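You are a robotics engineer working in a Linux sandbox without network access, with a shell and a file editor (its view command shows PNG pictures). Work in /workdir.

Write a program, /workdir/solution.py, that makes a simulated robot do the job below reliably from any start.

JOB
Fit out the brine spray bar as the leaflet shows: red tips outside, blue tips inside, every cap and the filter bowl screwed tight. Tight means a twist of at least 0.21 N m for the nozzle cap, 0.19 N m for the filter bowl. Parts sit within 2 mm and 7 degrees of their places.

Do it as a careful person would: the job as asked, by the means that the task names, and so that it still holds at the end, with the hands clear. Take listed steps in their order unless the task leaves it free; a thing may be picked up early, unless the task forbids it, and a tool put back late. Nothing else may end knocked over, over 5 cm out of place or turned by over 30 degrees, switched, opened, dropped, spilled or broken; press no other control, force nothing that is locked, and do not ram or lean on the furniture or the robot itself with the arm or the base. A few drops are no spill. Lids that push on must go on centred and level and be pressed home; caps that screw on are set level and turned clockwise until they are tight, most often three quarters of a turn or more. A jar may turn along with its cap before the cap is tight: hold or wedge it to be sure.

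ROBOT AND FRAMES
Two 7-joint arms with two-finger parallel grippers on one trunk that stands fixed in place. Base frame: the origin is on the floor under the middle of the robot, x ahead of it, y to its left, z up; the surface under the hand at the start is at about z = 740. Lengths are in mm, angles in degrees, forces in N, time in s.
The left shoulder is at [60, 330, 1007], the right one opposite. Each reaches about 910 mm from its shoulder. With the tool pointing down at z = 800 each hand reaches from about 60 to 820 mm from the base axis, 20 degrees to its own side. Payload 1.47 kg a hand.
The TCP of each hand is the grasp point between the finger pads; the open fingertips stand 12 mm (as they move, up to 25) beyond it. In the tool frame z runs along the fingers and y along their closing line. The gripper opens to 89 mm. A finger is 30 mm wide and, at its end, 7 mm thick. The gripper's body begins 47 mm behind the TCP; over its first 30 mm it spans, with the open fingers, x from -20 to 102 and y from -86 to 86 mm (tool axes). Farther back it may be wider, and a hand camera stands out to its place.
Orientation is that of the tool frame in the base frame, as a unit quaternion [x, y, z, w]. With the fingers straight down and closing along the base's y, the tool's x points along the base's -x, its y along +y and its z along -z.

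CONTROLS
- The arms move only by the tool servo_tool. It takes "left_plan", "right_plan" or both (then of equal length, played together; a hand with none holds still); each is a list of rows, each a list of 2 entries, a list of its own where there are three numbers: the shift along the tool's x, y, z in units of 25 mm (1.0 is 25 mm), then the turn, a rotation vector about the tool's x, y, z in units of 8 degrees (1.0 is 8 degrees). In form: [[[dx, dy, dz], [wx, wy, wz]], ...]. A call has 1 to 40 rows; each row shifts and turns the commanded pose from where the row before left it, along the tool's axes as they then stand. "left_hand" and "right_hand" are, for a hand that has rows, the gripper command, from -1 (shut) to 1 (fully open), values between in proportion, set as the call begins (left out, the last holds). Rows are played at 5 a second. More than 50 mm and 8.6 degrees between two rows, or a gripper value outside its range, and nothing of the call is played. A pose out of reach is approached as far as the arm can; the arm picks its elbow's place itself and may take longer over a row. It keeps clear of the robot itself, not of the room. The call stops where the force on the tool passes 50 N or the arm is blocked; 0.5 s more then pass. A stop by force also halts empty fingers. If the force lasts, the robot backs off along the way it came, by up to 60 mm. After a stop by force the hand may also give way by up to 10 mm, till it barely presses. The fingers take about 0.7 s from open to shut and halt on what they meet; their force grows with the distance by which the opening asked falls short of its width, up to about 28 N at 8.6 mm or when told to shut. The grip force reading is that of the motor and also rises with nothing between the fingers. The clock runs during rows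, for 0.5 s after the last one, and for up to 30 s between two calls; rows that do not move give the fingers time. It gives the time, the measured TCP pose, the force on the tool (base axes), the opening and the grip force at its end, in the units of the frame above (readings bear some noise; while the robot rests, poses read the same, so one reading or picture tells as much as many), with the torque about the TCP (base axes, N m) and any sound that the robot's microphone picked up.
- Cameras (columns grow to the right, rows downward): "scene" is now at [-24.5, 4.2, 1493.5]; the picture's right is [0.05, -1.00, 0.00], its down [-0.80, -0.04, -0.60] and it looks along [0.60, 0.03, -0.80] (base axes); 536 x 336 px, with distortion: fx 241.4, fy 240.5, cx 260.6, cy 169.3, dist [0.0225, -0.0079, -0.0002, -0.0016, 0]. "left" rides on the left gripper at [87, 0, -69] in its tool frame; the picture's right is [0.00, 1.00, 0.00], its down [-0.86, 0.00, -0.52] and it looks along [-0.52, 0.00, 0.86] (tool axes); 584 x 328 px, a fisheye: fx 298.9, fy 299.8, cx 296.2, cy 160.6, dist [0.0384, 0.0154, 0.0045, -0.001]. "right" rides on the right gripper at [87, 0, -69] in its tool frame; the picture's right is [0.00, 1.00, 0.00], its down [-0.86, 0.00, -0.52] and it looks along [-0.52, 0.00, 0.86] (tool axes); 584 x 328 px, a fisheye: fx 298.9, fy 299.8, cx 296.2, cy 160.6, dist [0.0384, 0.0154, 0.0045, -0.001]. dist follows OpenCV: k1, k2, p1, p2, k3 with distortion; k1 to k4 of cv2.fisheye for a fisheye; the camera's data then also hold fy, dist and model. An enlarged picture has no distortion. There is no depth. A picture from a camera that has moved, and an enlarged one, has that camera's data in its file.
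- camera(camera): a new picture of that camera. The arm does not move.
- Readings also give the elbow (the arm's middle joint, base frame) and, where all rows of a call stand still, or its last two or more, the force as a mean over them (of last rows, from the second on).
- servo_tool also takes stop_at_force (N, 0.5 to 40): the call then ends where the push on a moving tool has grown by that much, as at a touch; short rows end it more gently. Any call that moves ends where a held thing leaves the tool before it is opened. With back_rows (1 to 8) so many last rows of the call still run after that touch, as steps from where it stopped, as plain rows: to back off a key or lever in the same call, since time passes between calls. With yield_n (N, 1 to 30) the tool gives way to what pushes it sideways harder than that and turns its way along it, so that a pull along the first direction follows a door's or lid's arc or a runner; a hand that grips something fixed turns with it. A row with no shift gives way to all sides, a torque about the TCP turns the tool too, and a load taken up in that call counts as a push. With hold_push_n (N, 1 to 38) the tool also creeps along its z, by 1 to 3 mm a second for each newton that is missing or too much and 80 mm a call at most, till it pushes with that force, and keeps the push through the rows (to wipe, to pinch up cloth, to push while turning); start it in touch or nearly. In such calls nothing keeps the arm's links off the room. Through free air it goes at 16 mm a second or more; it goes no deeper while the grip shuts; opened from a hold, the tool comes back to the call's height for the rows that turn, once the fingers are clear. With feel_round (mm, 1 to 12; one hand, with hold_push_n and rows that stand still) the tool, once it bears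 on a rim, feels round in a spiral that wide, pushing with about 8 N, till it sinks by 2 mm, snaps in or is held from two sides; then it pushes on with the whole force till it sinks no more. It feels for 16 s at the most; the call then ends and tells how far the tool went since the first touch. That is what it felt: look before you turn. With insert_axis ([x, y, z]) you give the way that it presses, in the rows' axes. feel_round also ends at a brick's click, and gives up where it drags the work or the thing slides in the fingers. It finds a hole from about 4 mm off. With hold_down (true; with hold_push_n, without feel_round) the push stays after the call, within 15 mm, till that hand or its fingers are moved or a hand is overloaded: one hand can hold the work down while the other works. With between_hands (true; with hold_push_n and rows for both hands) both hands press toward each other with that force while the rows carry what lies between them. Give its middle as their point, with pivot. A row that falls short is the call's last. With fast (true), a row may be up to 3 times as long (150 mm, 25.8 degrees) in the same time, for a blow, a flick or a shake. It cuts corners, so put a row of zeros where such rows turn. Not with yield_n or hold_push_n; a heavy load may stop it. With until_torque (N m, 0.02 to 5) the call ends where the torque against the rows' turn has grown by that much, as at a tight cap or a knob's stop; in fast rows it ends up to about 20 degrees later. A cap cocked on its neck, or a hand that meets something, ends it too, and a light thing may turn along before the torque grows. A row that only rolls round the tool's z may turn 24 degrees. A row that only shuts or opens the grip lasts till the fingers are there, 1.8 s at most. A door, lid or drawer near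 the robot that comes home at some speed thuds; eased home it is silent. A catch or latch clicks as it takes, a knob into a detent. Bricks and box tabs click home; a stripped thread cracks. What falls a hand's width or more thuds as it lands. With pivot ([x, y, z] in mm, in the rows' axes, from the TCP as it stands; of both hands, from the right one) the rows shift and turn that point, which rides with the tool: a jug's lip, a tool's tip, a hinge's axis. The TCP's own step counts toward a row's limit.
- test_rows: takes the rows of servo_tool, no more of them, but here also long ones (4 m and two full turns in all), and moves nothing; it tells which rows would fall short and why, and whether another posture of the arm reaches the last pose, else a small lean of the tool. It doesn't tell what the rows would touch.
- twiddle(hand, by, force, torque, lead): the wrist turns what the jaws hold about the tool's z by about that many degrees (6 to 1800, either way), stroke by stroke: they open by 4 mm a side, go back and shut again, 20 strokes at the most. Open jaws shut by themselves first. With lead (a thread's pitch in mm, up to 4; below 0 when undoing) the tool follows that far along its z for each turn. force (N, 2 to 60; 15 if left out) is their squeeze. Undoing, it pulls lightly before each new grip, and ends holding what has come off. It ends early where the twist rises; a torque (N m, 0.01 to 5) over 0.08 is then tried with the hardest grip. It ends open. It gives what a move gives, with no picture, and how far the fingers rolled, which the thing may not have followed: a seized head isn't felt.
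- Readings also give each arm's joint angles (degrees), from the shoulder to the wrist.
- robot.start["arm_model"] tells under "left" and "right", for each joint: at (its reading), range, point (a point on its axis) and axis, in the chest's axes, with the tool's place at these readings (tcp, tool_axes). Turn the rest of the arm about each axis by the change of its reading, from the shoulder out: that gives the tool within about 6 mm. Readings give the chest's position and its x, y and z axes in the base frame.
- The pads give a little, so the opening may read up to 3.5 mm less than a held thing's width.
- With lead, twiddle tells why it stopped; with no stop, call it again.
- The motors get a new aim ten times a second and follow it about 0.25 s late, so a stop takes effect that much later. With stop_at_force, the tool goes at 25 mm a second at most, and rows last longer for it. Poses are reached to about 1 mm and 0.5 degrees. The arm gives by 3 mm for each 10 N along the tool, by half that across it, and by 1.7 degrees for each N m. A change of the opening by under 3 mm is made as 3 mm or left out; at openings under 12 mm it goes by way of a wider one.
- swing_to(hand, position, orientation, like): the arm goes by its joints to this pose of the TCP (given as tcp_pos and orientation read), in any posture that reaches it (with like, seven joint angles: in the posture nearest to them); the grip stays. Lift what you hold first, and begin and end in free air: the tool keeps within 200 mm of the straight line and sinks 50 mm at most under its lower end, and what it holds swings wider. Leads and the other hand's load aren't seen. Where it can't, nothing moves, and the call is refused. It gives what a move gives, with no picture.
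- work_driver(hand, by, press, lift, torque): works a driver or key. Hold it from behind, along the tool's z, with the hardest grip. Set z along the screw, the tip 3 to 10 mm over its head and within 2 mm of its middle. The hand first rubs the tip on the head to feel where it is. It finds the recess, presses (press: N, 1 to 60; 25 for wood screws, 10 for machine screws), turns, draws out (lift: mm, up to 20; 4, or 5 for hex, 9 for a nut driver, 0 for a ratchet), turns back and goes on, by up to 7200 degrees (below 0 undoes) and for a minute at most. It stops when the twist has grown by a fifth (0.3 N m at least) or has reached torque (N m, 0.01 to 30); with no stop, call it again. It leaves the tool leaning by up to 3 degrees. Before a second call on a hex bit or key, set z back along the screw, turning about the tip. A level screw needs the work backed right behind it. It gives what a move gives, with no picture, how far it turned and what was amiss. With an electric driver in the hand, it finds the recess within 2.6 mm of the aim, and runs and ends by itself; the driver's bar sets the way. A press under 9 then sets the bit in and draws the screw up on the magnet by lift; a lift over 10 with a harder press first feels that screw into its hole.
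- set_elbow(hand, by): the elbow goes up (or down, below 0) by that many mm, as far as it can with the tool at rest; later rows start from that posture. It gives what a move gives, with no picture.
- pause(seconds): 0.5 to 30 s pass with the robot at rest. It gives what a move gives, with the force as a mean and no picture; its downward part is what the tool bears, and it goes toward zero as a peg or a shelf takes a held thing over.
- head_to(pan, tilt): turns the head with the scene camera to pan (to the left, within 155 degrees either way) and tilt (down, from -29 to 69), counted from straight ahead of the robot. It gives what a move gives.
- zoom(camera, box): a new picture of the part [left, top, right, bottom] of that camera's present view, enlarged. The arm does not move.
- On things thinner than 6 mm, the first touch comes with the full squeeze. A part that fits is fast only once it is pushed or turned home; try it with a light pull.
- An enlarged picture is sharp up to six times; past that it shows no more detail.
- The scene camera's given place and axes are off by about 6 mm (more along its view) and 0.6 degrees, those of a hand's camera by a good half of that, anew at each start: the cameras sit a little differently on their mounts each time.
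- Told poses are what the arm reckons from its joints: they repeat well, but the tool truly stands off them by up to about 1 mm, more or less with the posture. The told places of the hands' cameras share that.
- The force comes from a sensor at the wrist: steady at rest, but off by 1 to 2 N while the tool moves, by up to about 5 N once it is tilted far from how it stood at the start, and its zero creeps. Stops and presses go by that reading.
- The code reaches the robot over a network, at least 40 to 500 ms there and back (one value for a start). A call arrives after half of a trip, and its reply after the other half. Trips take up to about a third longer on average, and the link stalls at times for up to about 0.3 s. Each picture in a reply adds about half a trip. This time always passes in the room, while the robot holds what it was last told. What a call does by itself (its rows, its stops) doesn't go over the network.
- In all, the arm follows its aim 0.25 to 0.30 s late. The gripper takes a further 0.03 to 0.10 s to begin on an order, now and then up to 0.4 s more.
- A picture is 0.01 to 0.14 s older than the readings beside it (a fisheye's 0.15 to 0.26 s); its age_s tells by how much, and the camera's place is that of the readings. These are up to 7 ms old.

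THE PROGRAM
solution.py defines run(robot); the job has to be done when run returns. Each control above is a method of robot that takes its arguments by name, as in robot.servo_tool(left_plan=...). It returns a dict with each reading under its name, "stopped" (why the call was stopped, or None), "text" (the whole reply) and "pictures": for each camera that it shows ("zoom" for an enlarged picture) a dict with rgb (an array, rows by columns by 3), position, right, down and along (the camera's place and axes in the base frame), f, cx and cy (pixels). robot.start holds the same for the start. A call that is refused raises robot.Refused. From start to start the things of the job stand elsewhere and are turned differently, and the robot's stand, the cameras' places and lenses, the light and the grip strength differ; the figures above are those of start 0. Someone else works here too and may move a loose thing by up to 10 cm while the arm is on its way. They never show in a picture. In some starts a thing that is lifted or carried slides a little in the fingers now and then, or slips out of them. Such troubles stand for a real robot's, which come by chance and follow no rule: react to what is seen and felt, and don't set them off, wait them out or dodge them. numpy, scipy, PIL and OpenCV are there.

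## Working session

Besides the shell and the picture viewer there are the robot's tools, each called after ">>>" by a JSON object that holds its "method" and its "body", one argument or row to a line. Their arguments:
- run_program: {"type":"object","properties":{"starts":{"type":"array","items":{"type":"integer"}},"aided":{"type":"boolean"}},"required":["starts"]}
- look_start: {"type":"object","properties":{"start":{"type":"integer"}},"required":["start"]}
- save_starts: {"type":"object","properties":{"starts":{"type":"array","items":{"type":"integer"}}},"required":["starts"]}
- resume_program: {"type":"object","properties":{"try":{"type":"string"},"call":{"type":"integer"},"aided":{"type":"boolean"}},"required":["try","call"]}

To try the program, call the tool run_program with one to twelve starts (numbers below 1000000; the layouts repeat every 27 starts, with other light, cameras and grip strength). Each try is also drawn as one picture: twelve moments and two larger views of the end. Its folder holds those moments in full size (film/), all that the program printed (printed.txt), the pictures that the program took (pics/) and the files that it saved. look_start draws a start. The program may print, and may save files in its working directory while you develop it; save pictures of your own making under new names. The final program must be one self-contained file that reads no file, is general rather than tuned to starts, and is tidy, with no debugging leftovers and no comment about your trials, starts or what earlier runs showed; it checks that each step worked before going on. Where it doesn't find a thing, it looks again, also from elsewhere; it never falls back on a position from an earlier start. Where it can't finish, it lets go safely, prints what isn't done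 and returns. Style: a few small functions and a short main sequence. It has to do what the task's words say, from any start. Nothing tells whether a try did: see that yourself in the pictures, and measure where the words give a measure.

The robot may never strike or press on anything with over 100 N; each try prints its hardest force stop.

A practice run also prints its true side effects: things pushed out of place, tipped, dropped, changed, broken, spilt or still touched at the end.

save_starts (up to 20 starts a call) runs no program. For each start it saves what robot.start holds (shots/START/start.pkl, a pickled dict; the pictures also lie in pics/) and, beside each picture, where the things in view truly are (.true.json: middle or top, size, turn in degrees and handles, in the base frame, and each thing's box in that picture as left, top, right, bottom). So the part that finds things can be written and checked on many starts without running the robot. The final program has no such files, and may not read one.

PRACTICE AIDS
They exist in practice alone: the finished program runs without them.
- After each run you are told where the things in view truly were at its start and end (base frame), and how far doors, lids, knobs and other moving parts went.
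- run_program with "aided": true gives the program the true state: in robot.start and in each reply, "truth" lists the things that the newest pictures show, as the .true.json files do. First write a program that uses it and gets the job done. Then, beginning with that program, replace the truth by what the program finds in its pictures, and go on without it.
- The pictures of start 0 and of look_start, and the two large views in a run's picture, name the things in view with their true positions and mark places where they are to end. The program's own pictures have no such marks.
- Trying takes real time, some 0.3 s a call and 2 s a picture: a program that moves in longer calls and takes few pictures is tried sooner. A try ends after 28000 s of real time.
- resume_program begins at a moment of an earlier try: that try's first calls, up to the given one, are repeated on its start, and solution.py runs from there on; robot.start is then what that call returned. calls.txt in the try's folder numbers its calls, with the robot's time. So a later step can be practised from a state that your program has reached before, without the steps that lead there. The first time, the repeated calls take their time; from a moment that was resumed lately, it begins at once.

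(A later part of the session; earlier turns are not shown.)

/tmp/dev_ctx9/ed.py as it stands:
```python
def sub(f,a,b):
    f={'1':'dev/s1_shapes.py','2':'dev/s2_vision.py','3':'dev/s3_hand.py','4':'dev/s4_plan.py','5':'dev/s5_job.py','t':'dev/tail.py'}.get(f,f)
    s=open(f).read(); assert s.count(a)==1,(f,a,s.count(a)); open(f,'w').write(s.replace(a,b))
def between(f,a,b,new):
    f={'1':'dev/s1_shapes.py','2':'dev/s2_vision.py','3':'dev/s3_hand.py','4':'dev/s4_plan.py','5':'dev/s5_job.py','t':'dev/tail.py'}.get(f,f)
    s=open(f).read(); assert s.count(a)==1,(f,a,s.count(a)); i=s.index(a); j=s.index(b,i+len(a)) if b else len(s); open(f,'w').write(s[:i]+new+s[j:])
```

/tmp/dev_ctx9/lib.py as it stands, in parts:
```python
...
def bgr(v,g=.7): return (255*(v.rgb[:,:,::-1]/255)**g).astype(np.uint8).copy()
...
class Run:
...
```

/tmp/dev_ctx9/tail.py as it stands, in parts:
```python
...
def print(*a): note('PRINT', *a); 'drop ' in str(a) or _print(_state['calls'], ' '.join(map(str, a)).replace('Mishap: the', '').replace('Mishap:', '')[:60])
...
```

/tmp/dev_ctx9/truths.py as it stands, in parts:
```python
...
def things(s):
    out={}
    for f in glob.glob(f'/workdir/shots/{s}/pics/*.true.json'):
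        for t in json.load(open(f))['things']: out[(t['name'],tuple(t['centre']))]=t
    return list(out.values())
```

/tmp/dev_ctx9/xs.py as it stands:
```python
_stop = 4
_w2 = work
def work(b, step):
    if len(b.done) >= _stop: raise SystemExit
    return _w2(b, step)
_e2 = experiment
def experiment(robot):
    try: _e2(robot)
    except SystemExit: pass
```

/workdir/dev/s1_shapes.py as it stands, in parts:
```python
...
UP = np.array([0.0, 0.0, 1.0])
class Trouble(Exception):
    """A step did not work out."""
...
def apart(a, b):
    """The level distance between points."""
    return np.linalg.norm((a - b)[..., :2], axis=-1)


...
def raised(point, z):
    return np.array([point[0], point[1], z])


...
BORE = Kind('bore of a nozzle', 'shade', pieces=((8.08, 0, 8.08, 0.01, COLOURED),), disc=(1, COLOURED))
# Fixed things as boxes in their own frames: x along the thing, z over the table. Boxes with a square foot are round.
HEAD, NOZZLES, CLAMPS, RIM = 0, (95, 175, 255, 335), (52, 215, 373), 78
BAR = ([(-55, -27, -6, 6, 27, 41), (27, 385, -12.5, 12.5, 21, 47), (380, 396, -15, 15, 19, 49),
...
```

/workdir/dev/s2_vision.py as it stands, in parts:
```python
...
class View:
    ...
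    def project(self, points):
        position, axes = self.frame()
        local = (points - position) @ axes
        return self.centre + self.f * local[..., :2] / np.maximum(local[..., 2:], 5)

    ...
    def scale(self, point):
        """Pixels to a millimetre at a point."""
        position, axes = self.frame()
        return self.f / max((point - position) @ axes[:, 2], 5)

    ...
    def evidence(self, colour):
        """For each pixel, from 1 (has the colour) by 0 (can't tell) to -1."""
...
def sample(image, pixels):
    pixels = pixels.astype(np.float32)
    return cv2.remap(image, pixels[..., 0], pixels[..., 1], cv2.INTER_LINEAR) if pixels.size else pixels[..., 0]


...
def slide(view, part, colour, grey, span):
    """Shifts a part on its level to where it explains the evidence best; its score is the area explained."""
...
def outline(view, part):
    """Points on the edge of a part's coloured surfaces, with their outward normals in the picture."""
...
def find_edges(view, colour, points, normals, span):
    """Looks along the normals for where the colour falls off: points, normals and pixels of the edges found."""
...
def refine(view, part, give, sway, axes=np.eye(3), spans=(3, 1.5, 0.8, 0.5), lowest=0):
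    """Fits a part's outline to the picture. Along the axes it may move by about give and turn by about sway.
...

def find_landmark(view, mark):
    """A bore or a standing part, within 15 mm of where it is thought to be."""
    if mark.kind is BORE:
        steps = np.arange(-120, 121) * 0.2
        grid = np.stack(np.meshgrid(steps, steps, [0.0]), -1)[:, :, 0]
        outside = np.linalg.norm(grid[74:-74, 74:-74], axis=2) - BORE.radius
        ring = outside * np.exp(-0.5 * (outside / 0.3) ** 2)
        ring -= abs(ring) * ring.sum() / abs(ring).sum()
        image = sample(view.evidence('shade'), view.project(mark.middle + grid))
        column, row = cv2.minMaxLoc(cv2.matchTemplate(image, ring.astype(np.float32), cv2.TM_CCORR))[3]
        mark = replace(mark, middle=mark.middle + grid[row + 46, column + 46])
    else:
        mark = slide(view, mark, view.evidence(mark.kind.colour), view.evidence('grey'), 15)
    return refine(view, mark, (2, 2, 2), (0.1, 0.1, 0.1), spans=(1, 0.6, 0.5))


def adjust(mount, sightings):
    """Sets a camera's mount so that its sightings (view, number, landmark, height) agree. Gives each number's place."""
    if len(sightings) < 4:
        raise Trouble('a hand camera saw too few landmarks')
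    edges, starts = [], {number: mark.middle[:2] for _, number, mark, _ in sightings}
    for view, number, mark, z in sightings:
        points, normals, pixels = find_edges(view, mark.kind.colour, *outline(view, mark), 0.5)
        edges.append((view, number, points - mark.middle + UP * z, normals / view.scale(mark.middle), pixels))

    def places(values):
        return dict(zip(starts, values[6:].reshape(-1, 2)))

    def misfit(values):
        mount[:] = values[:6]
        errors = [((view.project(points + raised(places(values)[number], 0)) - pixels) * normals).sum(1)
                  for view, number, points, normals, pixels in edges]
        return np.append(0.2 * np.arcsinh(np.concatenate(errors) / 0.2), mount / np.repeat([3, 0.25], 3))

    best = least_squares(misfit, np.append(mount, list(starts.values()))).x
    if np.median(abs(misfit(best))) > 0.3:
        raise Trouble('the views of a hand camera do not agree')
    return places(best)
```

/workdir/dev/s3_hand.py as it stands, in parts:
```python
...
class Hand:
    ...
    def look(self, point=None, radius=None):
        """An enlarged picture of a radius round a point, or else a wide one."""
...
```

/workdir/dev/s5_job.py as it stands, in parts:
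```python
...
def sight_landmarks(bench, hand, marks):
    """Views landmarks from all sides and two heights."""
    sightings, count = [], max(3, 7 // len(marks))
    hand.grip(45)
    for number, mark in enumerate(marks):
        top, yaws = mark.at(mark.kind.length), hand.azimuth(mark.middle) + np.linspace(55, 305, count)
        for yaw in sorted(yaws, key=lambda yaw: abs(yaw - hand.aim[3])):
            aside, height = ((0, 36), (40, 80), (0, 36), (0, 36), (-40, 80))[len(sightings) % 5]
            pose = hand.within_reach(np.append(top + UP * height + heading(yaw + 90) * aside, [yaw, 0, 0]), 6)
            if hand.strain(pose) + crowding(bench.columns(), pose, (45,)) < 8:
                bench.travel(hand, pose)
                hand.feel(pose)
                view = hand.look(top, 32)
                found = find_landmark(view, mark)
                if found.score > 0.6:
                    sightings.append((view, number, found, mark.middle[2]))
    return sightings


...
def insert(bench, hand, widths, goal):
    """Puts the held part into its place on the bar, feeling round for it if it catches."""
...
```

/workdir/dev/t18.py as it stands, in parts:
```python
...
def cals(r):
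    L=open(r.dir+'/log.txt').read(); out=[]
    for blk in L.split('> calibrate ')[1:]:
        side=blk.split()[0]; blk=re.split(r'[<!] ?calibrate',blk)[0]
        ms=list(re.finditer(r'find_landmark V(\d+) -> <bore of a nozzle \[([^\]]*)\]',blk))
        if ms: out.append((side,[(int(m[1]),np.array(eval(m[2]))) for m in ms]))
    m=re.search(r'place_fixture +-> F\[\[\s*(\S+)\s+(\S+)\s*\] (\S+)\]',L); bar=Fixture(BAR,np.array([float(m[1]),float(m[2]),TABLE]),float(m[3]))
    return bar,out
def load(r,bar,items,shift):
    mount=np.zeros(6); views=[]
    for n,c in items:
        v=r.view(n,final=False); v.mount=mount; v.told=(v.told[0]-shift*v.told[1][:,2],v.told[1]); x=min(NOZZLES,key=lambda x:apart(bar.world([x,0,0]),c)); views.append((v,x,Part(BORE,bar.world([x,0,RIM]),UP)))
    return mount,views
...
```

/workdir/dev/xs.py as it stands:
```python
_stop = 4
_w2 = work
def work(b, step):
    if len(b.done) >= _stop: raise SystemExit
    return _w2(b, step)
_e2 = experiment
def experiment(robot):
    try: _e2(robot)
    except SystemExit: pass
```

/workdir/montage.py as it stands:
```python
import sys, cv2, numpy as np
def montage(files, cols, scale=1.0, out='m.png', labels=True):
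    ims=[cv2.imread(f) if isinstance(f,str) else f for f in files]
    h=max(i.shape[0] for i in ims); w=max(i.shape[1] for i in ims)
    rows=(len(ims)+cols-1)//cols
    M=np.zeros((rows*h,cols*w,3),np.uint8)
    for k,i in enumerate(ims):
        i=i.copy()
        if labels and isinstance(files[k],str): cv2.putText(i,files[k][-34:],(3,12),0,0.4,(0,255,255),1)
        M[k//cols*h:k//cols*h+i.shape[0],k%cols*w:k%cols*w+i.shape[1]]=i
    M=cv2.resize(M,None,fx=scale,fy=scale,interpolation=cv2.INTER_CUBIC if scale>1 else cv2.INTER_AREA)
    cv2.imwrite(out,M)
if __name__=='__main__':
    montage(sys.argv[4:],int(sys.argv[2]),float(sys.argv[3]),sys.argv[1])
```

```bash
cd /workdir && python3 - <<'EOF'
import sys; sys.path.insert(0,'dev')
from ed import *
between('2','def find_landmark(view, mark):','def adjust(', '''def slide_landmark(view, mark):
    """Shifts a nozzle's bore or a standing part by up to 15 mm, to where it suits a view best."""
    if mark.kind is not BORE:
        return slide(view, mark, view.evidence(mark.kind.colour), view.evidence('grey'), 15)
    steps = np.arange(-135, 136) * 0.2
    grid = np.stack(np.meshgrid(steps, steps, [0.0]), -1)[:, :, 0]
    outside = np.linalg.norm(grid[75:-75, 75:-75], axis=2)[..., None] - [BORE.radius, RIM_RADIUS]
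    rings = outside * np.exp(-0.5 * (outside / 0.3) ** 2) @ [1, 0.7]
    rings -= abs(rings) * rings.sum() / abs(rings).sum()
    image = sample(view.evidence('shade'), view.project(mark.middle + grid))
    _, score, _, (column, row) = cv2.minMaxLoc(cv2.matchTemplate(image, rings.astype(np.float32), cv2.TM_CCORR))
    return replace(mark, middle=mark.middle + grid[row + 60, column + 60], score=score)


''')
between('2','def adjust(', '    def places(values):', '''def adjust(mount, sightings):
    """Sets a camera's mount so that its sightings (view, number, landmark) agree. Gives each number's place.

    The shift along the view is found first, from how large the landmarks look.
    """
    def suits(shift):
        mount[2] = shift
        return sum(slide_landmark(view, mark).score for view, _, mark in sightings)

    mount[2] = max(range(-28, 29, 2), key=suits)
    edges, starts = [], {}
    for view, number, mark in sightings:
        found = refine(view, slide_landmark(view, mark), (2, 2, 1), (0.1, 0.1, 0.1), spans=(0.8, 0.6, 0.5))
        if found.score > 0.6:
            points, normals, pixels = find_edges(view, mark.kind.colour, *outline(view, found), 0.5)
            points = points - found.middle + UP * mark.middle[2]
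            edges.append((view, number, points, normals / view.scale(found.middle), pixels))
            starts[number] = found.middle[:2]
    if len(edges) < 4:
        raise Trouble('a hand camera saw too few landmarks')

''')
sub('2','mount / np.repeat([3, 0.25], 3))','mount / [3, 3, 7, 0.25, 0.25, 0.25])')
sub('1','HEAD, NOZZLES, CLAMPS, RIM = 0, (95, 175, 255, 335), (52, 215, 373), 78','HEAD, NOZZLES, CLAMPS, RIM, RIM_RADIUS = 0, (95, 175, 255, 335), (52, 215, 373), 78, 10.7')
sub('5','''                view = hand.look(top, 32)
                found = find_landmark(view, mark)
                if found.score > 0.6:
                    sightings.append((view, number, found, mark.middle[2]))
''','''                sightings.append((hand.look(top, 32), number, mark))
''')
EOF
grep -n "find_landmark\|adjust" dev/tail.py dev/x6.py dev/xs.py; cat dev/tail.py | head -80; cp -r /tmp/dev_ctx9 /tmp/dev_ctx9b 2>/dev/null; ls runs | tail -30
```

```text
dev/tail.py:62:_trace('choose_grasp', (1, 2), after=lambda a: dump(0) or ''); _trace('choose_drag', (1,)); _trace('park', (1,), owner=Bench, after=lambda a: _hs(a[1:])); _trace('unfold', (), owner=Hand, after=lambda a: _hs(a)); _trace('inspect', (1, 2, 3)); _trace('place_fixture', ()); _trace('find_landmark', (0,)); _trace('detect', (0,))

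# ======== development tracing
import functools, pickle, time, traceback, sys
np.set_printoptions(suppress=True, linewidth=250, precision=1)
_out = None; _depth = [0]; _state = dict(calls=0, time=0, pic=None)
def _fmt(x):
    if isinstance(x, Part): return f'<{x.kind.name} {x.middle.round(2).tolist()} t{x.tilt:.1f} b{bearing(x.axis):.0f} s{x.score:.2f}>'
    if isinstance(x, Kind): return x.name
    if isinstance(x, Hand): return x.side
    if isinstance(x, Grasp): return f'G[{x.hand.side} {x.pose} rel{x.pose[3]-x.hand.azimuth(x.pose):.0f} {x.widths} held{x.held.middle if x.held else None} c{getattr(x, "total", 0):.0f}]'
    if isinstance(x, Goal): return f'Goal[{x.spot[:2]} {x.place} {x.tilt}]'
    if isinstance(x, Fixture): return f'F[{x.origin[:2]} {x.yaw:.1f}]'
    if isinstance(x, View): return f'V{getattr(x, "n", "")}'
    if isinstance(x, Bench): return ''
    if isinstance(x, (list, tuple)): return '(' + ', '.join(_fmt(y) for y in x) + ')' if len(x) < 16 else f'[{len(x)}]'
    if isinstance(x, np.ndarray): return str(x) if x.size < 13 else 'arr'
    if isinstance(x, (float, np.floating)): return f'{x:.2f}'
    return str(x)
def note(*a):
    _out.write(f'{_state["calls"]:4d} {_state["time"]:6.0f} ' + '  ' * _depth[0] + ' '.join(str(x) for x in a) + '\n'); _out.flush()
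def _trace(name, args=True, head=False, after=None, owner=None, only=None):
    f = getattr(owner, name) if owner else globals()[name]
    @functools.wraps(f)
    def g(*a, **k):
        if only and sys._getframe(1).f_code.co_name not in only: return f(*a, **k)
        s = name + ' ' + (' '.join(_fmt(x) for x in (a if args is True else [a[i] for i in args or ()])))
        if head: note('>', s); _depth[0] += 1
        t = time.process_time()
        try: r = f(*a, **k)
        except Exception as e:
            _depth[0] -= head; note('!', name, repr(e)); raise
        _depth[0] -= head
        if not head or r is not None or after: note('<' + name if head else s, '->', _fmt(r), after(a) if after else '', f'({time.process_time()-t:.1f}s)' if time.process_time() - t > 1 and not head else '')
        return r
    setattr(owner, name, g) if owner else globals().__setitem__(name, g)
class _Robot:
    def __init__(s, r): s.r, s.start, s.Refused = r, r.start, r.Refused
    def __getattr__(s, n):
        def call(**k):
            _state['calls'] += 1
            r = getattr(s.r, n)(**k); _state['time'] = r.get('time_s', _state['time']); _state['last'] = r if 'left_force' in r else _state.get('last', s.start)
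            if n == 'test_rows' and 'fall short' in r['text']: note('test_rows:', r['text'][:200].replace('\n', ' '))
            snd = [l for l in r['text'].split('\n') if 'sound' in l.lower() or 'microphone' in l.lower()]
            if 'feel_round' in k: note('  ROUND', ' '.join(l for l in r['text'].split('\n') if not l.startswith(('left', 'right', 'time', 'chest', 'head')))[:300], r.get('left_tcp_pos' if 'left_plan' in k else 'right_tcp_pos'))
            elif r.get('stopped') or snd: note('  stopped:', (r.get('stopped') or '')[8:75], snd or '')
            return r
        return call
_cf = cheapest_first
def cheapest_first(*a):
    for total, r in _cf(*a):
        if isinstance(r, tuple) and isinstance(r[0], Grasp): r[0].total = total
        yield total, r
_vi = View.__init__
def _view_init(s, *a, **k):
    _vi(s, *a, **k); s.n = _state['calls']; _views[s.n] = (s.mount.copy(), np.array(s.hidden), s.told[0])
View.__init__ = _view_init; _views = {}
def _hs(a):
    h = a[0]; r = _state['last']
    return f'at {h.pose} w{h.width} F{r.get(h.side+"_force")} Tz{h.twist} q{[round(x) for x in r.get(h.side+"_joint angles")]} e{r.get(h.side+"_elbow")[2]:.0f}'
for n in 'work recover get_ready drag take insert set_down screw calibrate take_stock find_bar look_at put_away'.split():
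    if n in globals(): _trace(n, head=True, after=(lambda a: f'{a[1].mount.round(2).tolist()} {a[1].seats}') if n == 'calibrate' else (lambda a: '\n      '.join([''] + [_fmt(p) for p in a[0].loose])) if n == 'take_stock' else None)
_trace('choose_grasp', (1, 2), after=lambda a: dump(0) or ''); _trace('choose_drag', (1,)); _trace('park', (1,), owner=Bench, after=lambda a: _hs(a[1:])); _trace('unfold', (), owner=Hand, after=lambda a: _hs(a)); _trace('inspect', (1, 2, 3)); _trace('place_fixture', ()); _trace('find_landmark', (0,)); _trace('detect', (0,))
_trace('refine', (0, 1), only=('take', 'examine_load', 'inspect')); _trace('likeness', (), only=('take',)); _trace('examine_load', (), after=lambda a: _fmt(a[0].held) + str(a[0].held.axis.round(3).tolist()))
_trace('feel', (1,), owner=Hand, after=_hs, only=('insert', 'set_down', 'screw', 'drag')); _trace('grip', (1,), owner=Hand, after=lambda a: f'w{a[0].width} gf{_state["last"][a[0].side+"_grip_force"]}', only=('take',))
_trace('settle', (1,), owner=Hand, after=_hs); _trace('move', (), owner=Hand, after=_hs, only=('stroke', 'drag'))
_go = Hand.go
def _go2(s, *p):
    a = s.aim
    try: _go(s, *p)
    except Trouble: note('GO from', a, 'to', p[-1], _hs([s]), _state['last']['text'][:300].replace('\n', ' ')); raise
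Hand.go = _go2
_re = Hand.raise_elbow
def _re2(s):
    n = _state['calls']; b = _hs([s]).split(' q')[1]; _re(s)
    if _state['calls'] > n: note('elbow', b, '->', _hs([s]))
Hand.raise_elbow = _re2
_run, _bi = run, Bench.__init__
def _bench_init(s, r): _bi(s, r); _state['bench'] = s
Bench.__init__ = _bench_init
_print = print
031_start18
032_start18
033_start18
034_start10
035_start10
036_start35
036_start37
036_start38
036_start41
036_start42
036_start44
036_start45
037_start27
037_start28
037_start29
037_start30
037_start31
037_start33
037_start35
037_start43
038_start32
038_start33
038_start34
038_start36
038_start39
038_start40
038_start46
038_start60
038_start62
038_start70
```

```bash
cd /workdir && sed -i "s/_trace('find_landmark', (0,)); /_trace('adjust', ()); /" dev/tail.py && sed -i "s/only=('take', 'examine_load', 'inspect'))/only=('take', 'examine_load', 'inspect', 'adjust'))/" dev/tail.py && cat > /tmp/c3.py <<'EOF'
import sys; sys.path.insert(0,'dev')
from t18 import *
for g in sys.argv[2:]:
    for f in sorted(glob.glob(f'/workdir/runs/{g}')):
        r=Run(f.split('/')[-1]); bar,cs=cals(r)
        for side,items in dict(cs).items():
            H=r.last['hands'][side=='right']; out=[]
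            for shift in map(float,sys.argv[1].split(',')):
                mount,views=load(r,bar,items,shift); t=time.time()
                try:
                    pl=adjust(mount,views); out.append(f"{mount[2]-shift:5.1f} ({max(apart(raised(p,0),H['seats'][x]) for x,p in pl.items() if x in H['seats']):.2f} n{len(pl)}/{len(H['seats'])})")
                except Trouble as e: out.append(str(e))
            print(r.start,side[0],f'{len(views):2d}',f"last {H['mount'][2]:5.1f} |",' '.join(out),f'{time.time()-t:.1f}s',flush=True)
EOF
export OMP_NUM_THREADS=1; (python3 /tmp/c3.py 0,-9,12 '038_*' > /tmp/o1 2>&1 &  python3 /tmp/c3.py 0,-9,12 '036_*' '037_*' > /tmp/o2 2>&1; wait); cat /tmp/o1 /tmp/o2
```

```text
32 r 12 last   4.2 |   3.0 (0.03 n4/4)   3.1 (0.06 n4/4)   3.0 (0.03 n4/4) 1.9s
32 l  6 last  -0.0 |  -0.9 (0.11 n2/2)  -0.8 (0.10 n2/2)  -1.0 (0.12 n2/2) 0.9s
33 r 12 last  -5.7 | -13.2 (1.94 n4/4) -13.2 (1.91 n4/4) -13.3 (1.95 n4/4) 2.0s
33 l  7 last  -3.1 |  -2.0 (0.50 n1/1)  -1.4 (0.57 n1/1)  -2.1 (0.51 n1/1) 1.1s
34 r 12 last  -4.9 | -13.4 (1.12 n4/4) -13.2 (1.09 n4/4) -13.4 (1.12 n4/4) 1.8s
34 l  6 last  -5.5 |  -7.2 (0.67 n2/2)  -7.1 (0.66 n2/2)  -7.3 (0.68 n2/2) 0.9s
36 r 12 last  -1.6 |  -2.1 (0.40 n4/4)  -2.0 (0.39 n4/4)  -2.2 (0.41 n4/4) 1.8s
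36 l  6 last  -4.1 |  -5.1 (0.35 n2/2)  -4.9 (0.37 n2/2)  -5.2 (0.33 n2/2) 1.0s
39 r 12 last   5.8 |   5.3 (0.13 n4/4)   5.4 (0.13 n4/4)   5.2 (0.13 n4/4) 1.8s
40 r 12 last   3.3 |   2.4 (0.11 n4/4)   2.4 (0.14 n4/4)   2.4 (0.11 n4/4) 1.8s
40 l 12 last   2.5 |   1.7 (0.10 n4/4)   1.9 (0.09 n4/4)   1.6 (0.11 n4/4) 1.7s
46 r 12 last  -3.1 |  -2.6 (0.42 n4/4)  -2.7 (0.39 n4/4)  -2.6 (0.40 n4/4) 1.8s
46 l 12 last  -8.8 |  -8.5 (0.74 n4/4)  -8.3 (0.73 n4/4)  -8.6 (0.74 n4/4) 1.8s
60 r 12 last  -6.4 |  -6.2 (0.99 n4/4)  -6.3 (1.04 n4/4)  -6.2 (1.02 n4/4) 1.8s
60 l  7 last  -7.4 |  -6.9 (0.59 n1/1)  -7.3 (0.60 n1/1)  -7.0 (0.59 n1/1) 1.0s
62 r  9 last  -6.2 |  -7.1 (0.44 n3/3)  -7.2 (0.45 n3/3)  -7.2 (0.45 n3/3) 1.3s
62 l  7 last   0.2 |   0.7 (0.17 n1/1)   0.8 (0.18 n1/1)   0.6 (0.17 n1/1) 1.0s
70 r  6 last   4.6 |   3.2 (0.08 n2/2)   3.3 (0.07 n2/2)   3.0 (0.09 n2/2) 0.9s
70 l  6 last   1.2 |   0.1 (0.02 n2/2)   0.1 (0.01 n2/2)   0.0 (0.02 n2/2) 0.9s
35 r  9 last  -5.6 |  -6.6 (0.58 n3/3)  -6.8 (0.54 n3/3)  -6.7 (0.58 n3/3) 1.4s
37 r 12 last   0.1 |  -0.7 (0.24 n4/4)  -0.6 (0.24 n4/4)  -0.8 (0.24 n4/4) 1.7s
37 l 12 last  -1.3 |  -2.0 (0.19 n4/4)  -2.1 (0.19 n4/4)  -2.1 (0.19 n4/4) 1.8s
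38 r 12 last  -1.6 |  -1.8 (0.40 n4/4)  -1.9 (0.40 n4/4)  -1.8 (0.40 n4/4) 2.0s
38 l 11 last  -0.0 |  -0.3 (0.15 n4/4)  -0.1 (0.14 n4/4)  -0.3 (0.16 n4/4) 1.7s
41 r 12 last   3.3 |   3.4 (0.13 n4/4)   3.3 (0.09 n4/4)   3.3 (0.13 n4/4) 1.9s
41 l  4 last  -0.6 |  -1.5 (0.00 n1/1)  -1.4 (0.02 n1/1)  -1.7 (0.01 n1/1) 0.6s
42 r 12 last  -5.8 |  -6.0 (0.49 n4/4)  -6.1 (0.51 n4/4)  -6.1 (0.50 n4/4) 2.0s
42 l  6 last  -2.6 |  -3.5 (0.18 n2/2)  -3.5 (0.17 n2/2)  -3.6 (0.19 n2/2) 1.0s
44 r 12 last  -5.6 |  -5.0 (0.61 n4/4)  -5.1 (0.62 n4/4)  -5.1 (0.62 n4/4) 1.7s
44 l  6 last  -0.4 |  -1.5 (0.34 n2/2)  -1.3 (0.36 n2/2)  -1.6 (0.32 n2/2) 0.9s
45 r 12 last   4.0 |   2.8 (0.08 n4/4)   2.8 (0.07 n4/4)   2.8 (0.07 n4/4) 1.8s
45 l  6 last   1.4 |   0.7 (0.02 n2/2)   0.7 (0.04 n2/2)   0.6 (0.02 n2/2) 0.9s
27 r 12 last   4.4 |   3.8 (0.06 n4/4)   3.7 (0.05 n4/4)   3.7 (0.06 n4/4) 1.7s
27 l  9 last  -1.4 |  -3.1 (0.12 n3/3)  -3.1 (0.11 n3/3)  -3.2 (0.13 n3/3) 1.3s
28 r 12 last  -2.4 |  -2.8 (0.49 n4/4)  -2.6 (0.46 n4/4)  -2.8 (0.49 n4/4) 1.8s
28 l  9 last  -3.4 |  -3.8 (0.14 n3/3)  -3.8 (0.12 n3/3)  -3.8 (0.14 n3/3) 1.3s
29 r 12 last   2.8 |   2.5 (0.30 n4/4)   2.5 (0.28 n4/4)   2.4 (0.30 n4/4) 1.9s
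29 l  6 last   1.7 |   1.2 (0.10 n2/2)   1.3 (0.09 n2/2)   1.1 (0.11 n2/2) 1.0s
30 r 12 last   0.3 |  -1.2 (0.20 n4/4)  -1.2 (0.17 n4/4)  -1.2 (0.20 n4/4) 1.8s
30 l  6 last   4.9 |   3.5 (0.05 n2/2)   3.6 (0.08 n2/2)   3.4 (0.04 n2/2) 0.8s
31 r 12 last   4.4 |   2.8 (0.09 n4/4)   3.1 (0.12 n4/4)   2.8 (0.08 n4/4) 1.8s
31 l  7 last   0.7 |   0.1 (0.02 n3/3)   0.0 (0.01 n3/3)  -0.0 (0.02 n3/3) 0.9s
33 r 12 last -14.1 | -13.7 (1.12 n4/4) -13.6 (1.10 n4/4) -13.8 (1.13 n4/4) 1.7s
33 l  7 last  -3.0 |  -1.6 (0.46 n1/1)  -1.5 (0.45 n1/1)  -1.7 (0.46 n1/1) 0.9s
35 r  9 last  -6.7 |  -6.5 (0.77 n3/3)  -6.6 (0.77 n3/3)  -6.6 (0.78 n3/3) 1.2s
35 l  7 last  -0.6 |   1.1 (0.20 n1/1)   0.7 (0.18 n1/1)   1.0 (0.20 n1/1) 0.9s
43 r  6 last   5.2 |   5.3 (0.12 n2/2)   5.5 (0.15 n2/2)   5.2 (0.11 n2/2) 0.8s
43 l  9 last  -7.0 |  -7.1 (0.39 n3/3)  -7.3 (0.41 n3/3)  -7.2 (0.41 n3/3) 1.2s
```

```bash
cd /workdir && ls runs/038_start60 && cat dev/truths.py | head -20; grep -n "nozzle cap" -r runs/038_start60/*.txt | head -12 | cut -c1-250
```

```text
calls.txt
film
film.png
log.txt
pics
printed.txt
solution.py
state.pkl
import json,glob,numpy as np
def things(s):
    out={}
    for f in glob.glob(f'/workdir/shots/{s}/pics/*.true.json'):
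        for t in json.load(open(f))['things']: out[(t['name'],tuple(t['centre']))]=t
    return list(out.values())
```

```bash
cd /workdir && ls shots | tr '\n' ' '; python3 -c "
import sys; sys.path.insert(0,'dev')
from truths import *
for t in things(6): print({k:v for k,v in t.items() if k!='box'})" | cut -c1-330 | head -30
```

```text
0 1 10 11 12 13 14 15 16 17 18 19 2 3 4 5 6 7 8 9 {'name': 'tip strainer', 'centre': [750.0, 178.0, 754.0], 'size': [15.0, 15.0, 28.0], 'yaw': 27.0, 'tilt': 0, 'foot_top_z': [740.0, 768.0]}
{'name': 'red spray tip', 'centre': [708.0, -311.0, 749.0], 'size': [15.0, 15.0, 18.0], 'yaw': 138.0, 'tilt': 0, 'foot_top_z': [740.0, 758.0]}
{'name': 'tip strainer', 'centre': [655.0, 5.0, 754.0], 'size': [15.0, 15.0, 28.0], 'yaw': -58.0, 'tilt': 0, 'foot_top_z': [740.0, 768.0]}
{'name': 'blue spray tip', 'centre': [596.0, -30.0, 749.0], 'size': [15.0, 15.0, 18.0], 'yaw': -42.0, 'tilt': 0, 'foot_top_z': [740.0, 758.0]}
{'name': 'tip strainer', 'centre': [640.0, 413.0, 754.0], 'size': [15.0, 15.0, 28.0], 'yaw': 45.0, 'tilt': 0, 'foot_top_z': [740.0, 768.0]}
{'name': 'tip strainer', 'centre': [652.0, -139.0, 754.0], 'size': [15.0, 15.0, 28.0], 'yaw': 153.0, 'tilt': 0, 'foot_top_z': [740.0, 768.0]}
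{'name': 'red spray tip', 'centre': [579.0, -316.0, 749.0], 'size': [15.0, 15.0, 18.0], 'yaw': -167.0, 'tilt': 0, 'foot_top_z': [740.0, 758.0]}
{'name': 'filter screen', 'centre': [624.0, -189.0, 770.0], 'size': [25.0, 25.0, 60.0], 'yaw': -106.0, 'tilt': 0, 'foot_top_z': [740.0, 800.0]}
{'name': 'nozzle cap', 'centre': [671.0, 188.0, 748.0], 'size': [32.0, 32.0, 16.0], 'yaw': 19.0, 'tilt': 0, 'foot_top_z': [740.0, 756.0]}
{'name': 'nozzle cap', 'centre': [498.0, -38.0, 748.0], 'size': [32.0, 32.0, 16.0], 'yaw': 153.0, 'tilt': 0, 'foot_top_z': [740.0, 756.0]}
{'name': 'nozzle cap', 'centre': [586.0, -86.0, 748.0], 'size': [32.0, 32.0, 16.0], 'yaw': -83.0, 'tilt': 0, 'foot_top_z': [740.0, 756.0]}
{'name': 'nozzle cap', 'centre': [539.0, -152.0, 748.0], 'size': [32.0, 32.0, 16.0], 'yaw': 66.0, 'tilt': 0, 'foot_top_z': [740.0, 756.0]}
{'name': 'filter bowl', 'centre': [505.0, 180.0, 765.0], 'size': [54.0, 54.0, 68.0], 'yaw': 12.0, 'tilt': 94, 'foot_top_z': [736.0, 795.0]}
{'name': 'strainer block', 'centre': [590.0, 120.0, 749.0], 'size': [180.0, 44.0, 18.0], 'yaw': -90.0, 'tilt': 0, 'foot_top_z': [740.0, 758.0]}
```

```bash
cd /workdir && cat > /tmp/c4.py <<'EOF'
import sys; sys.path.insert(0,'dev')
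from t18 import *
def res(seats):
    x=np.array(list(seats)); P=np.array([s[:2] for s in seats.values()])
    d,o=np.polyfit(x,P,1); u=d/np.linalg.norm(d); o=(P-x[:,None]*u).mean(0)
    return np.linalg.norm(P-o-x[:,None]*u,axis=1).max()
for g in sys.argv[1:]:
    for f in sorted(glob.glob(f'/workdir/runs/{g}')):
        r=Run(f.split('/')[-1]); bar,cs=cals(r); new={}; old={}
        for side,items in dict(cs).items():
            H=r.last['hands'][side=='right']
            mount,views=load(r,bar,items,0); pl=adjust(mount,views); new[side]=pl; old[side]=H['seats']
            if len(pl)>2: print(r.start,side[0],f'z {mount[2]:5.1f} old {res(H["seats"]):.2f} new {res(pl):.2f}', np.round([pl[x]-H['seats'][x][:2] for x in pl],1).tolist())
        both=set(new.get('left',[]))&set(new.get('right',[]))
        if both: print('      L-R old %.2f new %.2f'%tuple(np.mean([np.linalg.norm(s['left'][x][:2]-s['right'][x][:2]) for x in both]) for s in (old,new)))
EOF
export OMP_NUM_THREADS=1; (python3 /tmp/c4.py '038_*' > /tmp/o1 2>&1 &  python3 /tmp/c4.py '036_*' > /tmp/o2 2>&1; wait); cat /tmp/o1 /tmp/o2
```

```text
32 r z   3.0 old 0.26 new 0.27 [[0.0, -0.0], [0.0, 0.0], [-0.0, 0.0], [-0.0, 0.0]]
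      L-R old 0.46 new 0.39
33 r z -13.2 old 1.29 new 0.32 [[0.4, 1.9], [0.3, 0.7], [1.1, -0.0], [1.2, -0.2]]
      L-R old 1.36 new 0.78
34 r z -13.4 old 0.69 new 0.20 [[0.1, 0.9], [0.0, 0.5], [1.0, -0.4], [1.0, -0.5]]
      L-R old 1.73 new 0.99
36 r z  -2.1 old 0.21 new 0.19 [[0.3, -0.2], [0.4, -0.2], [0.2, -0.2], [0.1, -0.1]]
      L-R old 0.72 new 1.09
39 r z   5.3 old 0.16 new 0.12 [[0.1, 0.1], [-0.0, -0.0], [-0.1, -0.1], [-0.0, 0.1]]
40 r z   2.4 old 0.37 new 0.33 [[-0.1, -0.1], [0.0, 0.0], [0.0, -0.1], [-0.0, -0.1]]
40 l z   1.7 old 0.25 new 0.16 [[0.1, 0.1], [0.0, 0.1], [-0.0, -0.0], [0.0, -0.1]]
      L-R old 0.79 new 0.76
46 r z  -2.6 old 0.27 new 0.35 [[0.4, -0.1], [0.3, -0.1], [0.4, -0.1], [0.2, -0.0]]
46 l z  -8.5 old 0.28 new 0.20 [[0.7, 0.3], [0.6, 0.1], [0.6, 0.2], [-0.1, 0.1]]
      L-R old 0.51 new 0.33
60 r z  -6.2 old 0.42 new 0.52 [[0.8, 0.6], [0.4, -0.5], [0.3, -0.4], [0.7, -0.2]]
      L-R old 0.54 new 0.56
62 r z  -7.1 old 0.14 new 0.12 [[0.2, 0.1], [0.4, -0.1], [0.2, 0.2]]
35 r z  -6.6 old 0.54 new 0.18 [[0.1, 0.3], [0.5, -0.3], [0.3, 0.2]]
37 r z  -0.7 old 0.13 new 0.10 [[-0.0, -0.1], [0.2, -0.0], [0.2, -0.1], [0.2, -0.1]]
37 l z  -2.0 old 0.21 new 0.20 [[0.1, 0.0], [0.1, 0.1], [0.1, 0.0], [0.1, 0.2]]
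      L-R old 0.38 new 0.51
38 r z  -1.8 old 0.26 new 0.26 [[0.3, -0.1], [0.4, -0.2], [0.1, -0.0], [0.2, -0.1]]
38 l z  -0.3 old 0.21 new 0.16 [[0.1, 0.1], [0.1, 0.1], [0.0, 0.0], [0.1, 0.0]]
      L-R old 0.76 new 0.75
41 r z   3.4 old 0.25 new 0.12 [[0.0, 0.1], [-0.0, 0.0], [-0.1, 0.1], [-0.0, -0.1]]
      L-R old 0.27 new 0.26
42 r z  -6.0 old 0.22 new 0.07 [[0.2, -0.4], [0.1, -0.5], [0.3, -0.3], [0.4, -0.3]]
      L-R old 0.94 new 0.59
44 r z  -5.0 old 0.24 new 0.21 [[0.4, -0.1], [0.5, -0.4], [0.4, -0.3], [0.5, -0.1]]
      L-R old 1.37 new 1.20
45 r z   2.8 old 0.27 new 0.20 [[0.0, -0.0], [-0.0, 0.1], [-0.0, 0.0], [-0.1, -0.0]]
      L-R old 0.33 new 0.29
```

```bash
cd /workdir && for s in 33 34; do echo == $s; grep -n "inspect\|ROUND\|> insert\|<insert\|examine_load" runs/038_start$s/log.txt | cut -c1-220 | head -24; done
```

```text
== 33
185: 300    605   > insert  left (27, 15) Goal[[699.3  24.2] 95 0.0]
187: 303    609     examine_load  -> None <strainer [-2.21, -0.26, 30.71] t168.1 b1 s0.98>[0.206, 0.005, -0.979] 
192: 313    623   inspect left strainer 95 -> True  
206: 333    664   > insert  right (27, 15) Goal[[699.9 -55.9] 175 0.0]
208: 336    668     examine_load  -> None <strainer [0.85, -0.09, 38.02] t179.6 b60 s0.96>[0.003, 0.006, -1.0] 
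213: 345    686       ROUND the right tool went since the first touch: [-2.8, -2.3, -16.2] stopped in row 2 (right hand): it sank and bears again, or is held from two sides; the commanded pose is now the measured one [69
215: 348    689   inspect right strainer 175 -> True  
233: 367    728   inspect right strainer 255 -> False  
235: 370    734   inspect right strainer 175 -> True  
238: 375    750   inspect left strainer 95 -> True  
273: 412    817     examine_load  -> None <strainer [0.03, -0.49, 31.03] t178.9 b92 s0.93>[-0.001, 0.02, -1.0] 
294: 441    865   > insert  right (27, 15) Goal[[ 699.1 -135.2] 255 0.0]
296: 444    870     examine_load  -> None <strainer [-3.85, 0.11, 37.58] t179.4 b-86 s0.92>[0.001, -0.01, -1.0] 
301: 453    896       ROUND the right tool went since the first touch: [-0.3, 3.4, -8.5] stopped in row 2 (right hand): it sank and bears again, or is held from two sides; the commanded pose is now the measured one [702.
303: 456    898   inspect right strainer 255 -> True  
320: 482    944     examine_load  -> None <strainer [-3.18, -0.07, 26.8] t93.0 b180 s0.87>[-0.999, 0.001, -0.052] 
341: 512    986   > insert  right (27, 15) Goal[[ 698.8 -215.3] 335 0.0]
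343: 515    992     examine_load  -> None <strainer [-13.63, -0.1, 38.39] t159.8 b178 s0.88>[-0.346, 0.01, -0.938] 
348: 524   1021       ROUND the right tool went since the first touch: [0.6, 0.0, -4.2] [691.0, -190.1, 854.0]
352: 530   1032   inspect right strainer 335 -> False  
361: 538   1053   inspect right strainer 335 -> False  
363: 541   1060   inspect right strainer 255 -> True  
365: 544   1066   inspect right strainer 175 -> True  
368: 549   1081   inspect left strainer 95 -> True  
== 34
89: 126    260   > insert  right (27, 15) Goal[[600.3 -26.9] 95 0.0]
91: 129    263     examine_load  -> None <strainer [-5.33, -0.36, 37.89] t178.9 b51 s0.93>[0.012, 0.015, -1.0] 
96: 138    289       ROUND the right tool went since the first touch: [-2.4, 2.7, -8.4] stopped in row 2 (right hand): it sank and bears again, or is held from two sides; the commanded pose is now the measured one [603.5
99: 143    296   inspect right strainer 95 -> True  
112: 161    331   > insert  right (27, 15) Goal[[ 599.9 -106.6] 175 0.0]
114: 164    335     examine_load  -> None <strainer [-11.6, -0.45, 37.04] t178.9 b45 s0.95>[0.014, 0.014, -1.0] 
119: 173    354       ROUND the right tool went since the first touch: [-0.2, -2.8, -16.1] stopped in row 2 (right hand): it sank and bears again, or is held from two sides; the commanded pose is now the measured one [59
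121: 176    357   inspect right strainer 175 -> True  
134: 195    383   > insert  right (27, 15) Goal[[ 599.  -185.7] 255 0.0]
136: 198    387     examine_load  -> None <strainer [-4.11, -0.25, 37.97] t179.2 b142 s0.94>[-0.011, 0.009, -1.0] 
141: 207    416       ROUND the right tool went since the first touch: [-0.8, 1.5, -6.2] [595.6, -180.4, 856.9]
145: 213    428   inspect right strainer 255 -> False  
153: 220    447   inspect right strainer 255 -> False  
155: 223    454   inspect right strainer 175 -> True  
158: 228    465   inspect right strainer 95 -> True  
192: 262    532   > insert  right (27, 15) Goal[[ 599.  -185.7] 255 0.0]
194: 265    536     examine_load  -> None <strainer [-5.35, 0.19, 38.15] t178.7 b-88 s0.92>[0.001, -0.023, -1.0] 
199: 274    554       ROUND the right tool went since the first touch: [-1.4, 2.3, -10.4] stopped in row 2 (right hand): it sank and bears again, or is held from two sides; the commanded pose is now the measured one [603
201: 278    559     examine_load  -> None <strainer [-6.08, 0.15, 37.89] t178.7 b-140 s0.69>[-0.018, -0.015, -1.0] 
206: 286    587       ROUND the right tool went since the first touch: [-0.1, 0.1, -5.3] [605.9, -186.3, 856.3]
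208: 289    591   inspect right strainer 255 -> True  
226: 316    640     examine_load  -> None <strainer [10.01, -0.13, 36.71] t17.5 b0 s0.77>[0.301, 0.0, 0.954] 
248: 347    690   > insert  right (27, 15) Goal[[ 598.9 -265.7] 335 0.0]
250: 350    695     examine_load  -> None <strainer [-13.75, -0.57, 38.48] t161.2 b176 s0.82>[-0.321, 0.022, -0.947] 
```

```bash
cd /workdir && W=220 dev/lg 038_start33 512 545 "zzzz"; W=220 dev/lg 038_start34 195 222 "zzzz"; W=220 dev/lg 038_start34 345 380 "zzzz"
```

```text
 512 986 > insert right (27, 15) Goal[[698.8 -215.3] 335 0.0]
 515 992 refine V515 <strainer [698.57, -214.42, 870.12] t0.2 b-143 s0.55> -> <strainer [698.74, -214.68, 870.23] t0.3 b-149 s0.52> 
 515 992 examine_load -> None <strainer [-13.63, -0.1, 38.39] t159.8 b178 s0.88>[-0.346, 0.01, -0.938] 
 518 998 feel [689.7 -190.9 868.3 290. 0.6 -20.2] -> False at [689.6 -190.4 868.5 289.9 0.5 -20.2] w14.8 F[-0.6, 0.2, 0.6] Tz0.03 q[24, 39, -7, 80, -18, 61, -83] e1201 
 522 1001 settle [689.7 -190.9 864.3 290. 0.6 -20.2] -> None at [689.5 -190.5 864.4 290. 1. -20.3] w14.8 F[-0.4, -0.2, 0.4] Tz0.02 q[24, 39, -8, 81, -18, 60, -82] e1202 
 523 1004 stopped: in row 9 (right hand): the force on the tool changed by as much as 
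 523 1004 feel [689.7 -190.9 845.3 290. 0.6 -20.2] -> True at [690.9 -190.5 858.4 290. 1. -20.3] w14.8 F[-1.1, 0.1, 0.9] Tz0.04 q[24, 40, -7, 81, -18, 59, -82] e1199 
 524 1021 ROUND the right tool went since the first touch: [0.6, 0.0, -4.2] [691.0, -190.1, 854.0]
 527 1024 refine V527 <strainer [698.81, -215.29, 802.0] t0.0 b0 s0.00> -> <strainer [699.36, -215.06, 803.13] t12.0 b29 s0.39> 
 530 1032 refine V530 <strainer [698.81, -215.29, 802.0] t0.0 b0 s0.00> -> <strainer [698.56, -215.6, 801.34] t9.5 b-121 s0.21> 
 530 1032 refine V530 <strainer [698.81, -215.29, 802.0] t0.0 b0 s0.00> -> <strainer [710.59, -198.1, 814.29] t100.8 b-113 s0.00> 
 530 1032 inspect right strainer 335 -> False 
 530 1032 ! work Trouble('the strainer does not sit in its place')
 530 1032 PRINT Mishap: the strainer does not sit in its place.
 530 1032 > recover (fit, strainer, 335)
 533 1042 unfold -> None at [253.2 -597.5 1050.4 126.1 0. 0. ] w27.2 F[-0.3, -0.4, -0.9] Tz-0.02 q[-58, -29, 3, 131, 2, 79, -2] e1288 
 533 1042 park right -> None at [253.2 -597.5 1050.4 126.1 0. 0. ] w27.2 F[-0.3, -0.4, -0.9] Tz-0.02 q[-58, -29, 3, 131, 2, 79, -2] e1288 
 536 1048 refine V536 <strainer [698.81, -215.29, 802.0] t0.0 b0 s0.00> -> <strainer [698.86, -215.37, 803.99] t2.6 b-66 s0.23> 
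 538 1053 refine V538 <strainer [698.81, -215.29, 802.0] t0.0 b0 s0.00> -> <strainer [698.97, -215.34, 797.11] t4.0 b-20 s0.27> 
 538 1053 refine V538 <strainer [698.81, -215.29, 802.0] t0.0 b0 s0.00> -> <strainer [723.36, -192.48, 793.53] t140.0 b-146 s0.00> 
 538 1053 inspect right strainer 335 -> False 
 541 1060 refine V541 <strainer [699.05, -135.23, 802.0] t0.0 b0 s0.00> -> <strainer [699.2, -135.35, 800.23] t5.1 b-76 s1.00> 
 541 1060 inspect right strainer 255 -> True 
 544 1066 refine V544 <strainer [699.86, -55.88, 802.0] t0.0 b0 s0.00> -> <strainer [699.89, -55.68, 800.47] t4.8 b117 s1.00> 
 544 1066 inspect right strainer 175 -> True 
 195 383 > insert right (27, 15) Goal[[599. -185.7] 255 0.0]
 198 387 refine V198 <strainer [598.53, -185.87, 869.29] t0.2 b141 s0.43> -> <strainer [598.19, -185.15, 869.28] t0.6 b-159 s0.42> 
 198 387 examine_load -> None <strainer [-4.11, -0.25, 37.97] t179.2 b142 s0.94>[-0.011, 0.009, -1.0] 
 201 392 feel [596. -182.3 874.9 310. 0.5 -0.6] -> False at [595.2 -182.1 874.7 309.9 0.7 -0.4] w14.8 F[0.4, 0.4, 0.3] Tz0.0 q[-14, 25, 33, 105, -16, 54, -103] e1255 
 205 396 settle [596. -182.3 870.9 310. 0.5 -0.6] -> None at [595.3 -181.8 871.7 309.9 0.4 -0.9] w14.8 F[0.1, 0.2, 0.3] Tz0.01 q[-13, 25, 33, 105, -17, 54, -103] e1254 
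 206 399 stopped: in row 10 (right hand): the force on the tool changed by as much as 
 206 399 feel [596. -182.3 851.9 310. 0.5 -0.6] -> True at [595.9 -181.6 862.9 309.9 0.4 -0.9] w14.8 F[0.2, 0.2, 0.6] Tz0.0 q[-13, 26, 32, 105, -18, 53, -102] e1252 
 207 416 ROUND the right tool went since the first touch: [-0.8, 1.5, -6.2] [595.6, -180.4, 856.9]
 210 420 refine V210 <strainer [598.98, -185.71, 802.0] t0.0 b0 s0.00> -> <strainer [598.85, -185.88, 804.33] t5.2 b-123 s0.20> 
 213 428 refine V213 <strainer [598.98, -185.71, 802.0] t0.0 b0 s0.00> -> <strainer [598.89, -185.66, 805.87] t1.9 b165 s0.20> 
 213 428 refine V213 <strainer [598.98, -185.71, 802.0] t0.0 b0 s0.00> -> <strainer [600.14, -184.87, 791.63] t41.2 b126 s0.00> 
 213 428 inspect right strainer 255 -> False 
 213 428 ! work Trouble('the strainer does not sit in its place')
 213 428 PRINT Mishap: the strainer does not sit in its place.
 213 428 > recover (fit, strainer, 255)
 215 434 park right -> None at [240.5 -605.9 1050. 64. 0. 0. ] w27.2 F[0.2, 0.4, 0.3] Tz0.0 q[-28, -32, -22, 130, -12, 80, 71] e1281 
 218 442 refine V218 <strainer [598.98, -185.71, 802.0] t0.0 b0 s0.00> -> <strainer [599.14, -185.72, 801.04] t3.9 b-10 s0.24> 
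 220 447 refine V220 <strainer [598.98, -185.71, 802.0] t0.0 b0 s0.00> -> <strainer [598.89, -185.67, 805.93] t2.1 b176 s0.22> 
 220 447 refine V220 <strainer [598.98, -185.71, 802.0] t0.0 b0 s0.00> -> <strainer [599.94, -185.8, 787.66] t56.7 b130 s0.00> 
 220 447 inspect right strainer 255 -> False 
 345 687 grip 0 -> None w14.8 gf27.8 
 347 690 > insert right (27, 15) Goal[[598.9 -265.7] 335 0.0]
 350 695 refine V350 <strainer [598.23, -265.25, 870.45] t0.2 b-155 s0.49> -> <strainer [597.82, -265.3, 870.47] t0.4 b-165 s0.52> 
 350 695 examine_load -> None <strainer [-13.75, -0.57, 38.48] t161.2 b176 s0.82>[-0.321, 0.022, -0.947] 
 353 701 feel [598.7 -240.3 869. 270. 1.3 -18.7] -> False at [598.3 -239.9 869.8 269.8 1.2 -18.7] w14.8 F[0.2, 0.2, 1.1] Tz-0.01 q[33, 24, -19, 104, -13, 58, -67] e1253 
 357 705 settle [598.7 -240.3 865. 270. 1.3 -18.7] -> None at [598.7 -240. 865.1 269.8 1.2 -18.7] w14.8 F[0.4, 0.2, 0.9] Tz-0.02 q[33, 25, -19, 104, -13, 57, -67] e1252 
 358 707 stopped: in row 8 (right hand): the force on the tool changed by as much as 
 358 707 feel [598.7 -240.3 846. 270. 1.3 -18.7] -> True at [599.1 -240. 859.5 269.8 1.2 -18.7] w14.8 F[0.4, 0.5, 1.1] Tz-0.02 q[32, 25, -19, 104, -13, 56, -67] e1251 
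 359 724 ROUND the right tool went since the first touch: [-0.3, -0.4, -6.2] [599.6, -240.2, 853.2]
 362 728 refine V362 <strainer [598.88, -265.67, 802.0] t0.0 b0 s0.00> -> <strainer [598.88, -265.67, 802.0] t0.0 b0 s0.00> 
 365 734 refine V365 <strainer [598.88, -265.67, 802.0] t0.0 b0 s0.00> -> <strainer [598.88, -265.67, 802.0] t0.0 b0 s0.00> 
 365 734 refine V365 <strainer [598.88, -265.67, 802.0] t0.0 b0 s0.00> -> <strainer [598.88, -265.67, 802.0] t0.0 b0 s0.00> 
 365 734 inspect right strainer 335 -> False 
 365 734 ! work Trouble('the strainer does not sit in its place')
 365 734 PRINT Mishap: the strainer does not sit in its place.
 365 734 > recover (fit, strainer, 335)
 368 742 unfold -> None at [240.4 -606.2 1050.3 123.3 -0.1 -0.1] w27.2 F[0.2, 0.4, 0.8] Tz0.01 q[-55, -29, -2, 130, -1, 79, 1] e1288 
 368 742 park right -> None at [240.4 -606.2 1050.3 123.3 -0.1 -0.1] w27.2 F[0.2, 0.4, 0.8] Tz0.01 q[-55, -29, -2, 130, -1, 79, 1] e1288 
 371 749 refine V371 <strainer [598.88, -265.67, 802.0] t0.0 b0 s0.00> -> <strainer [598.88, -265.67, 802.0] t0.0 b0 s0.00> 
 374 756 refine V374 <strainer [598.88, -265.67, 802.0] t0.0 b0 s0.00> -> <strainer [598.88, -265.67, 802.0] t0.0 b0 s0.00> 
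 374 756 refine V374 <strainer [598.88, -265.67, 802.0] t0.0 b0 s0.00> -> <strainer [598.88, -265.67, 802.0] t0.0 b0 s0.00> 
 374 756 inspect right strainer 335 -> False 
 377 762 refine V377 <strainer [598.98, -185.71, 802.0] t0.0 b0 s0.00> -> <strainer [599.1, -185.77, 800.34] t4.6 b-60 s1.00> 
 377 762 inspect right strainer 255 -> True 
 380 768 refine V380 <strainer [599.86, -106.57, 802.0] t0.0 b0 s0.00> -> <strainer [599.83, -106.29, 799.8] t4.8 b129 s0.99> 
 380 768 inspect right strainer 175 -> True 
```

```bash
cd /workdir && cat > /tmp/v1.py <<'EOF'
import sys; sys.path.insert(0,'dev')
from lib import *
ims=[]
for name,ns in (('038_start33',(527,530,536,538)),('038_start34',(210,213,218,220,362,365,371,374))):
    r=Run(name)
    for n in ns: ims.append(cv2.resize(bgr(r.view(n)),(320,320)))
cv2.imwrite('v/a.png',np.vstack([np.hstack(ims[i:i+4]) for i in range(0,12,4)]))
EOF
rm -f v/a.png; python3 /tmp/v1.py
```

```text
(no output)
```

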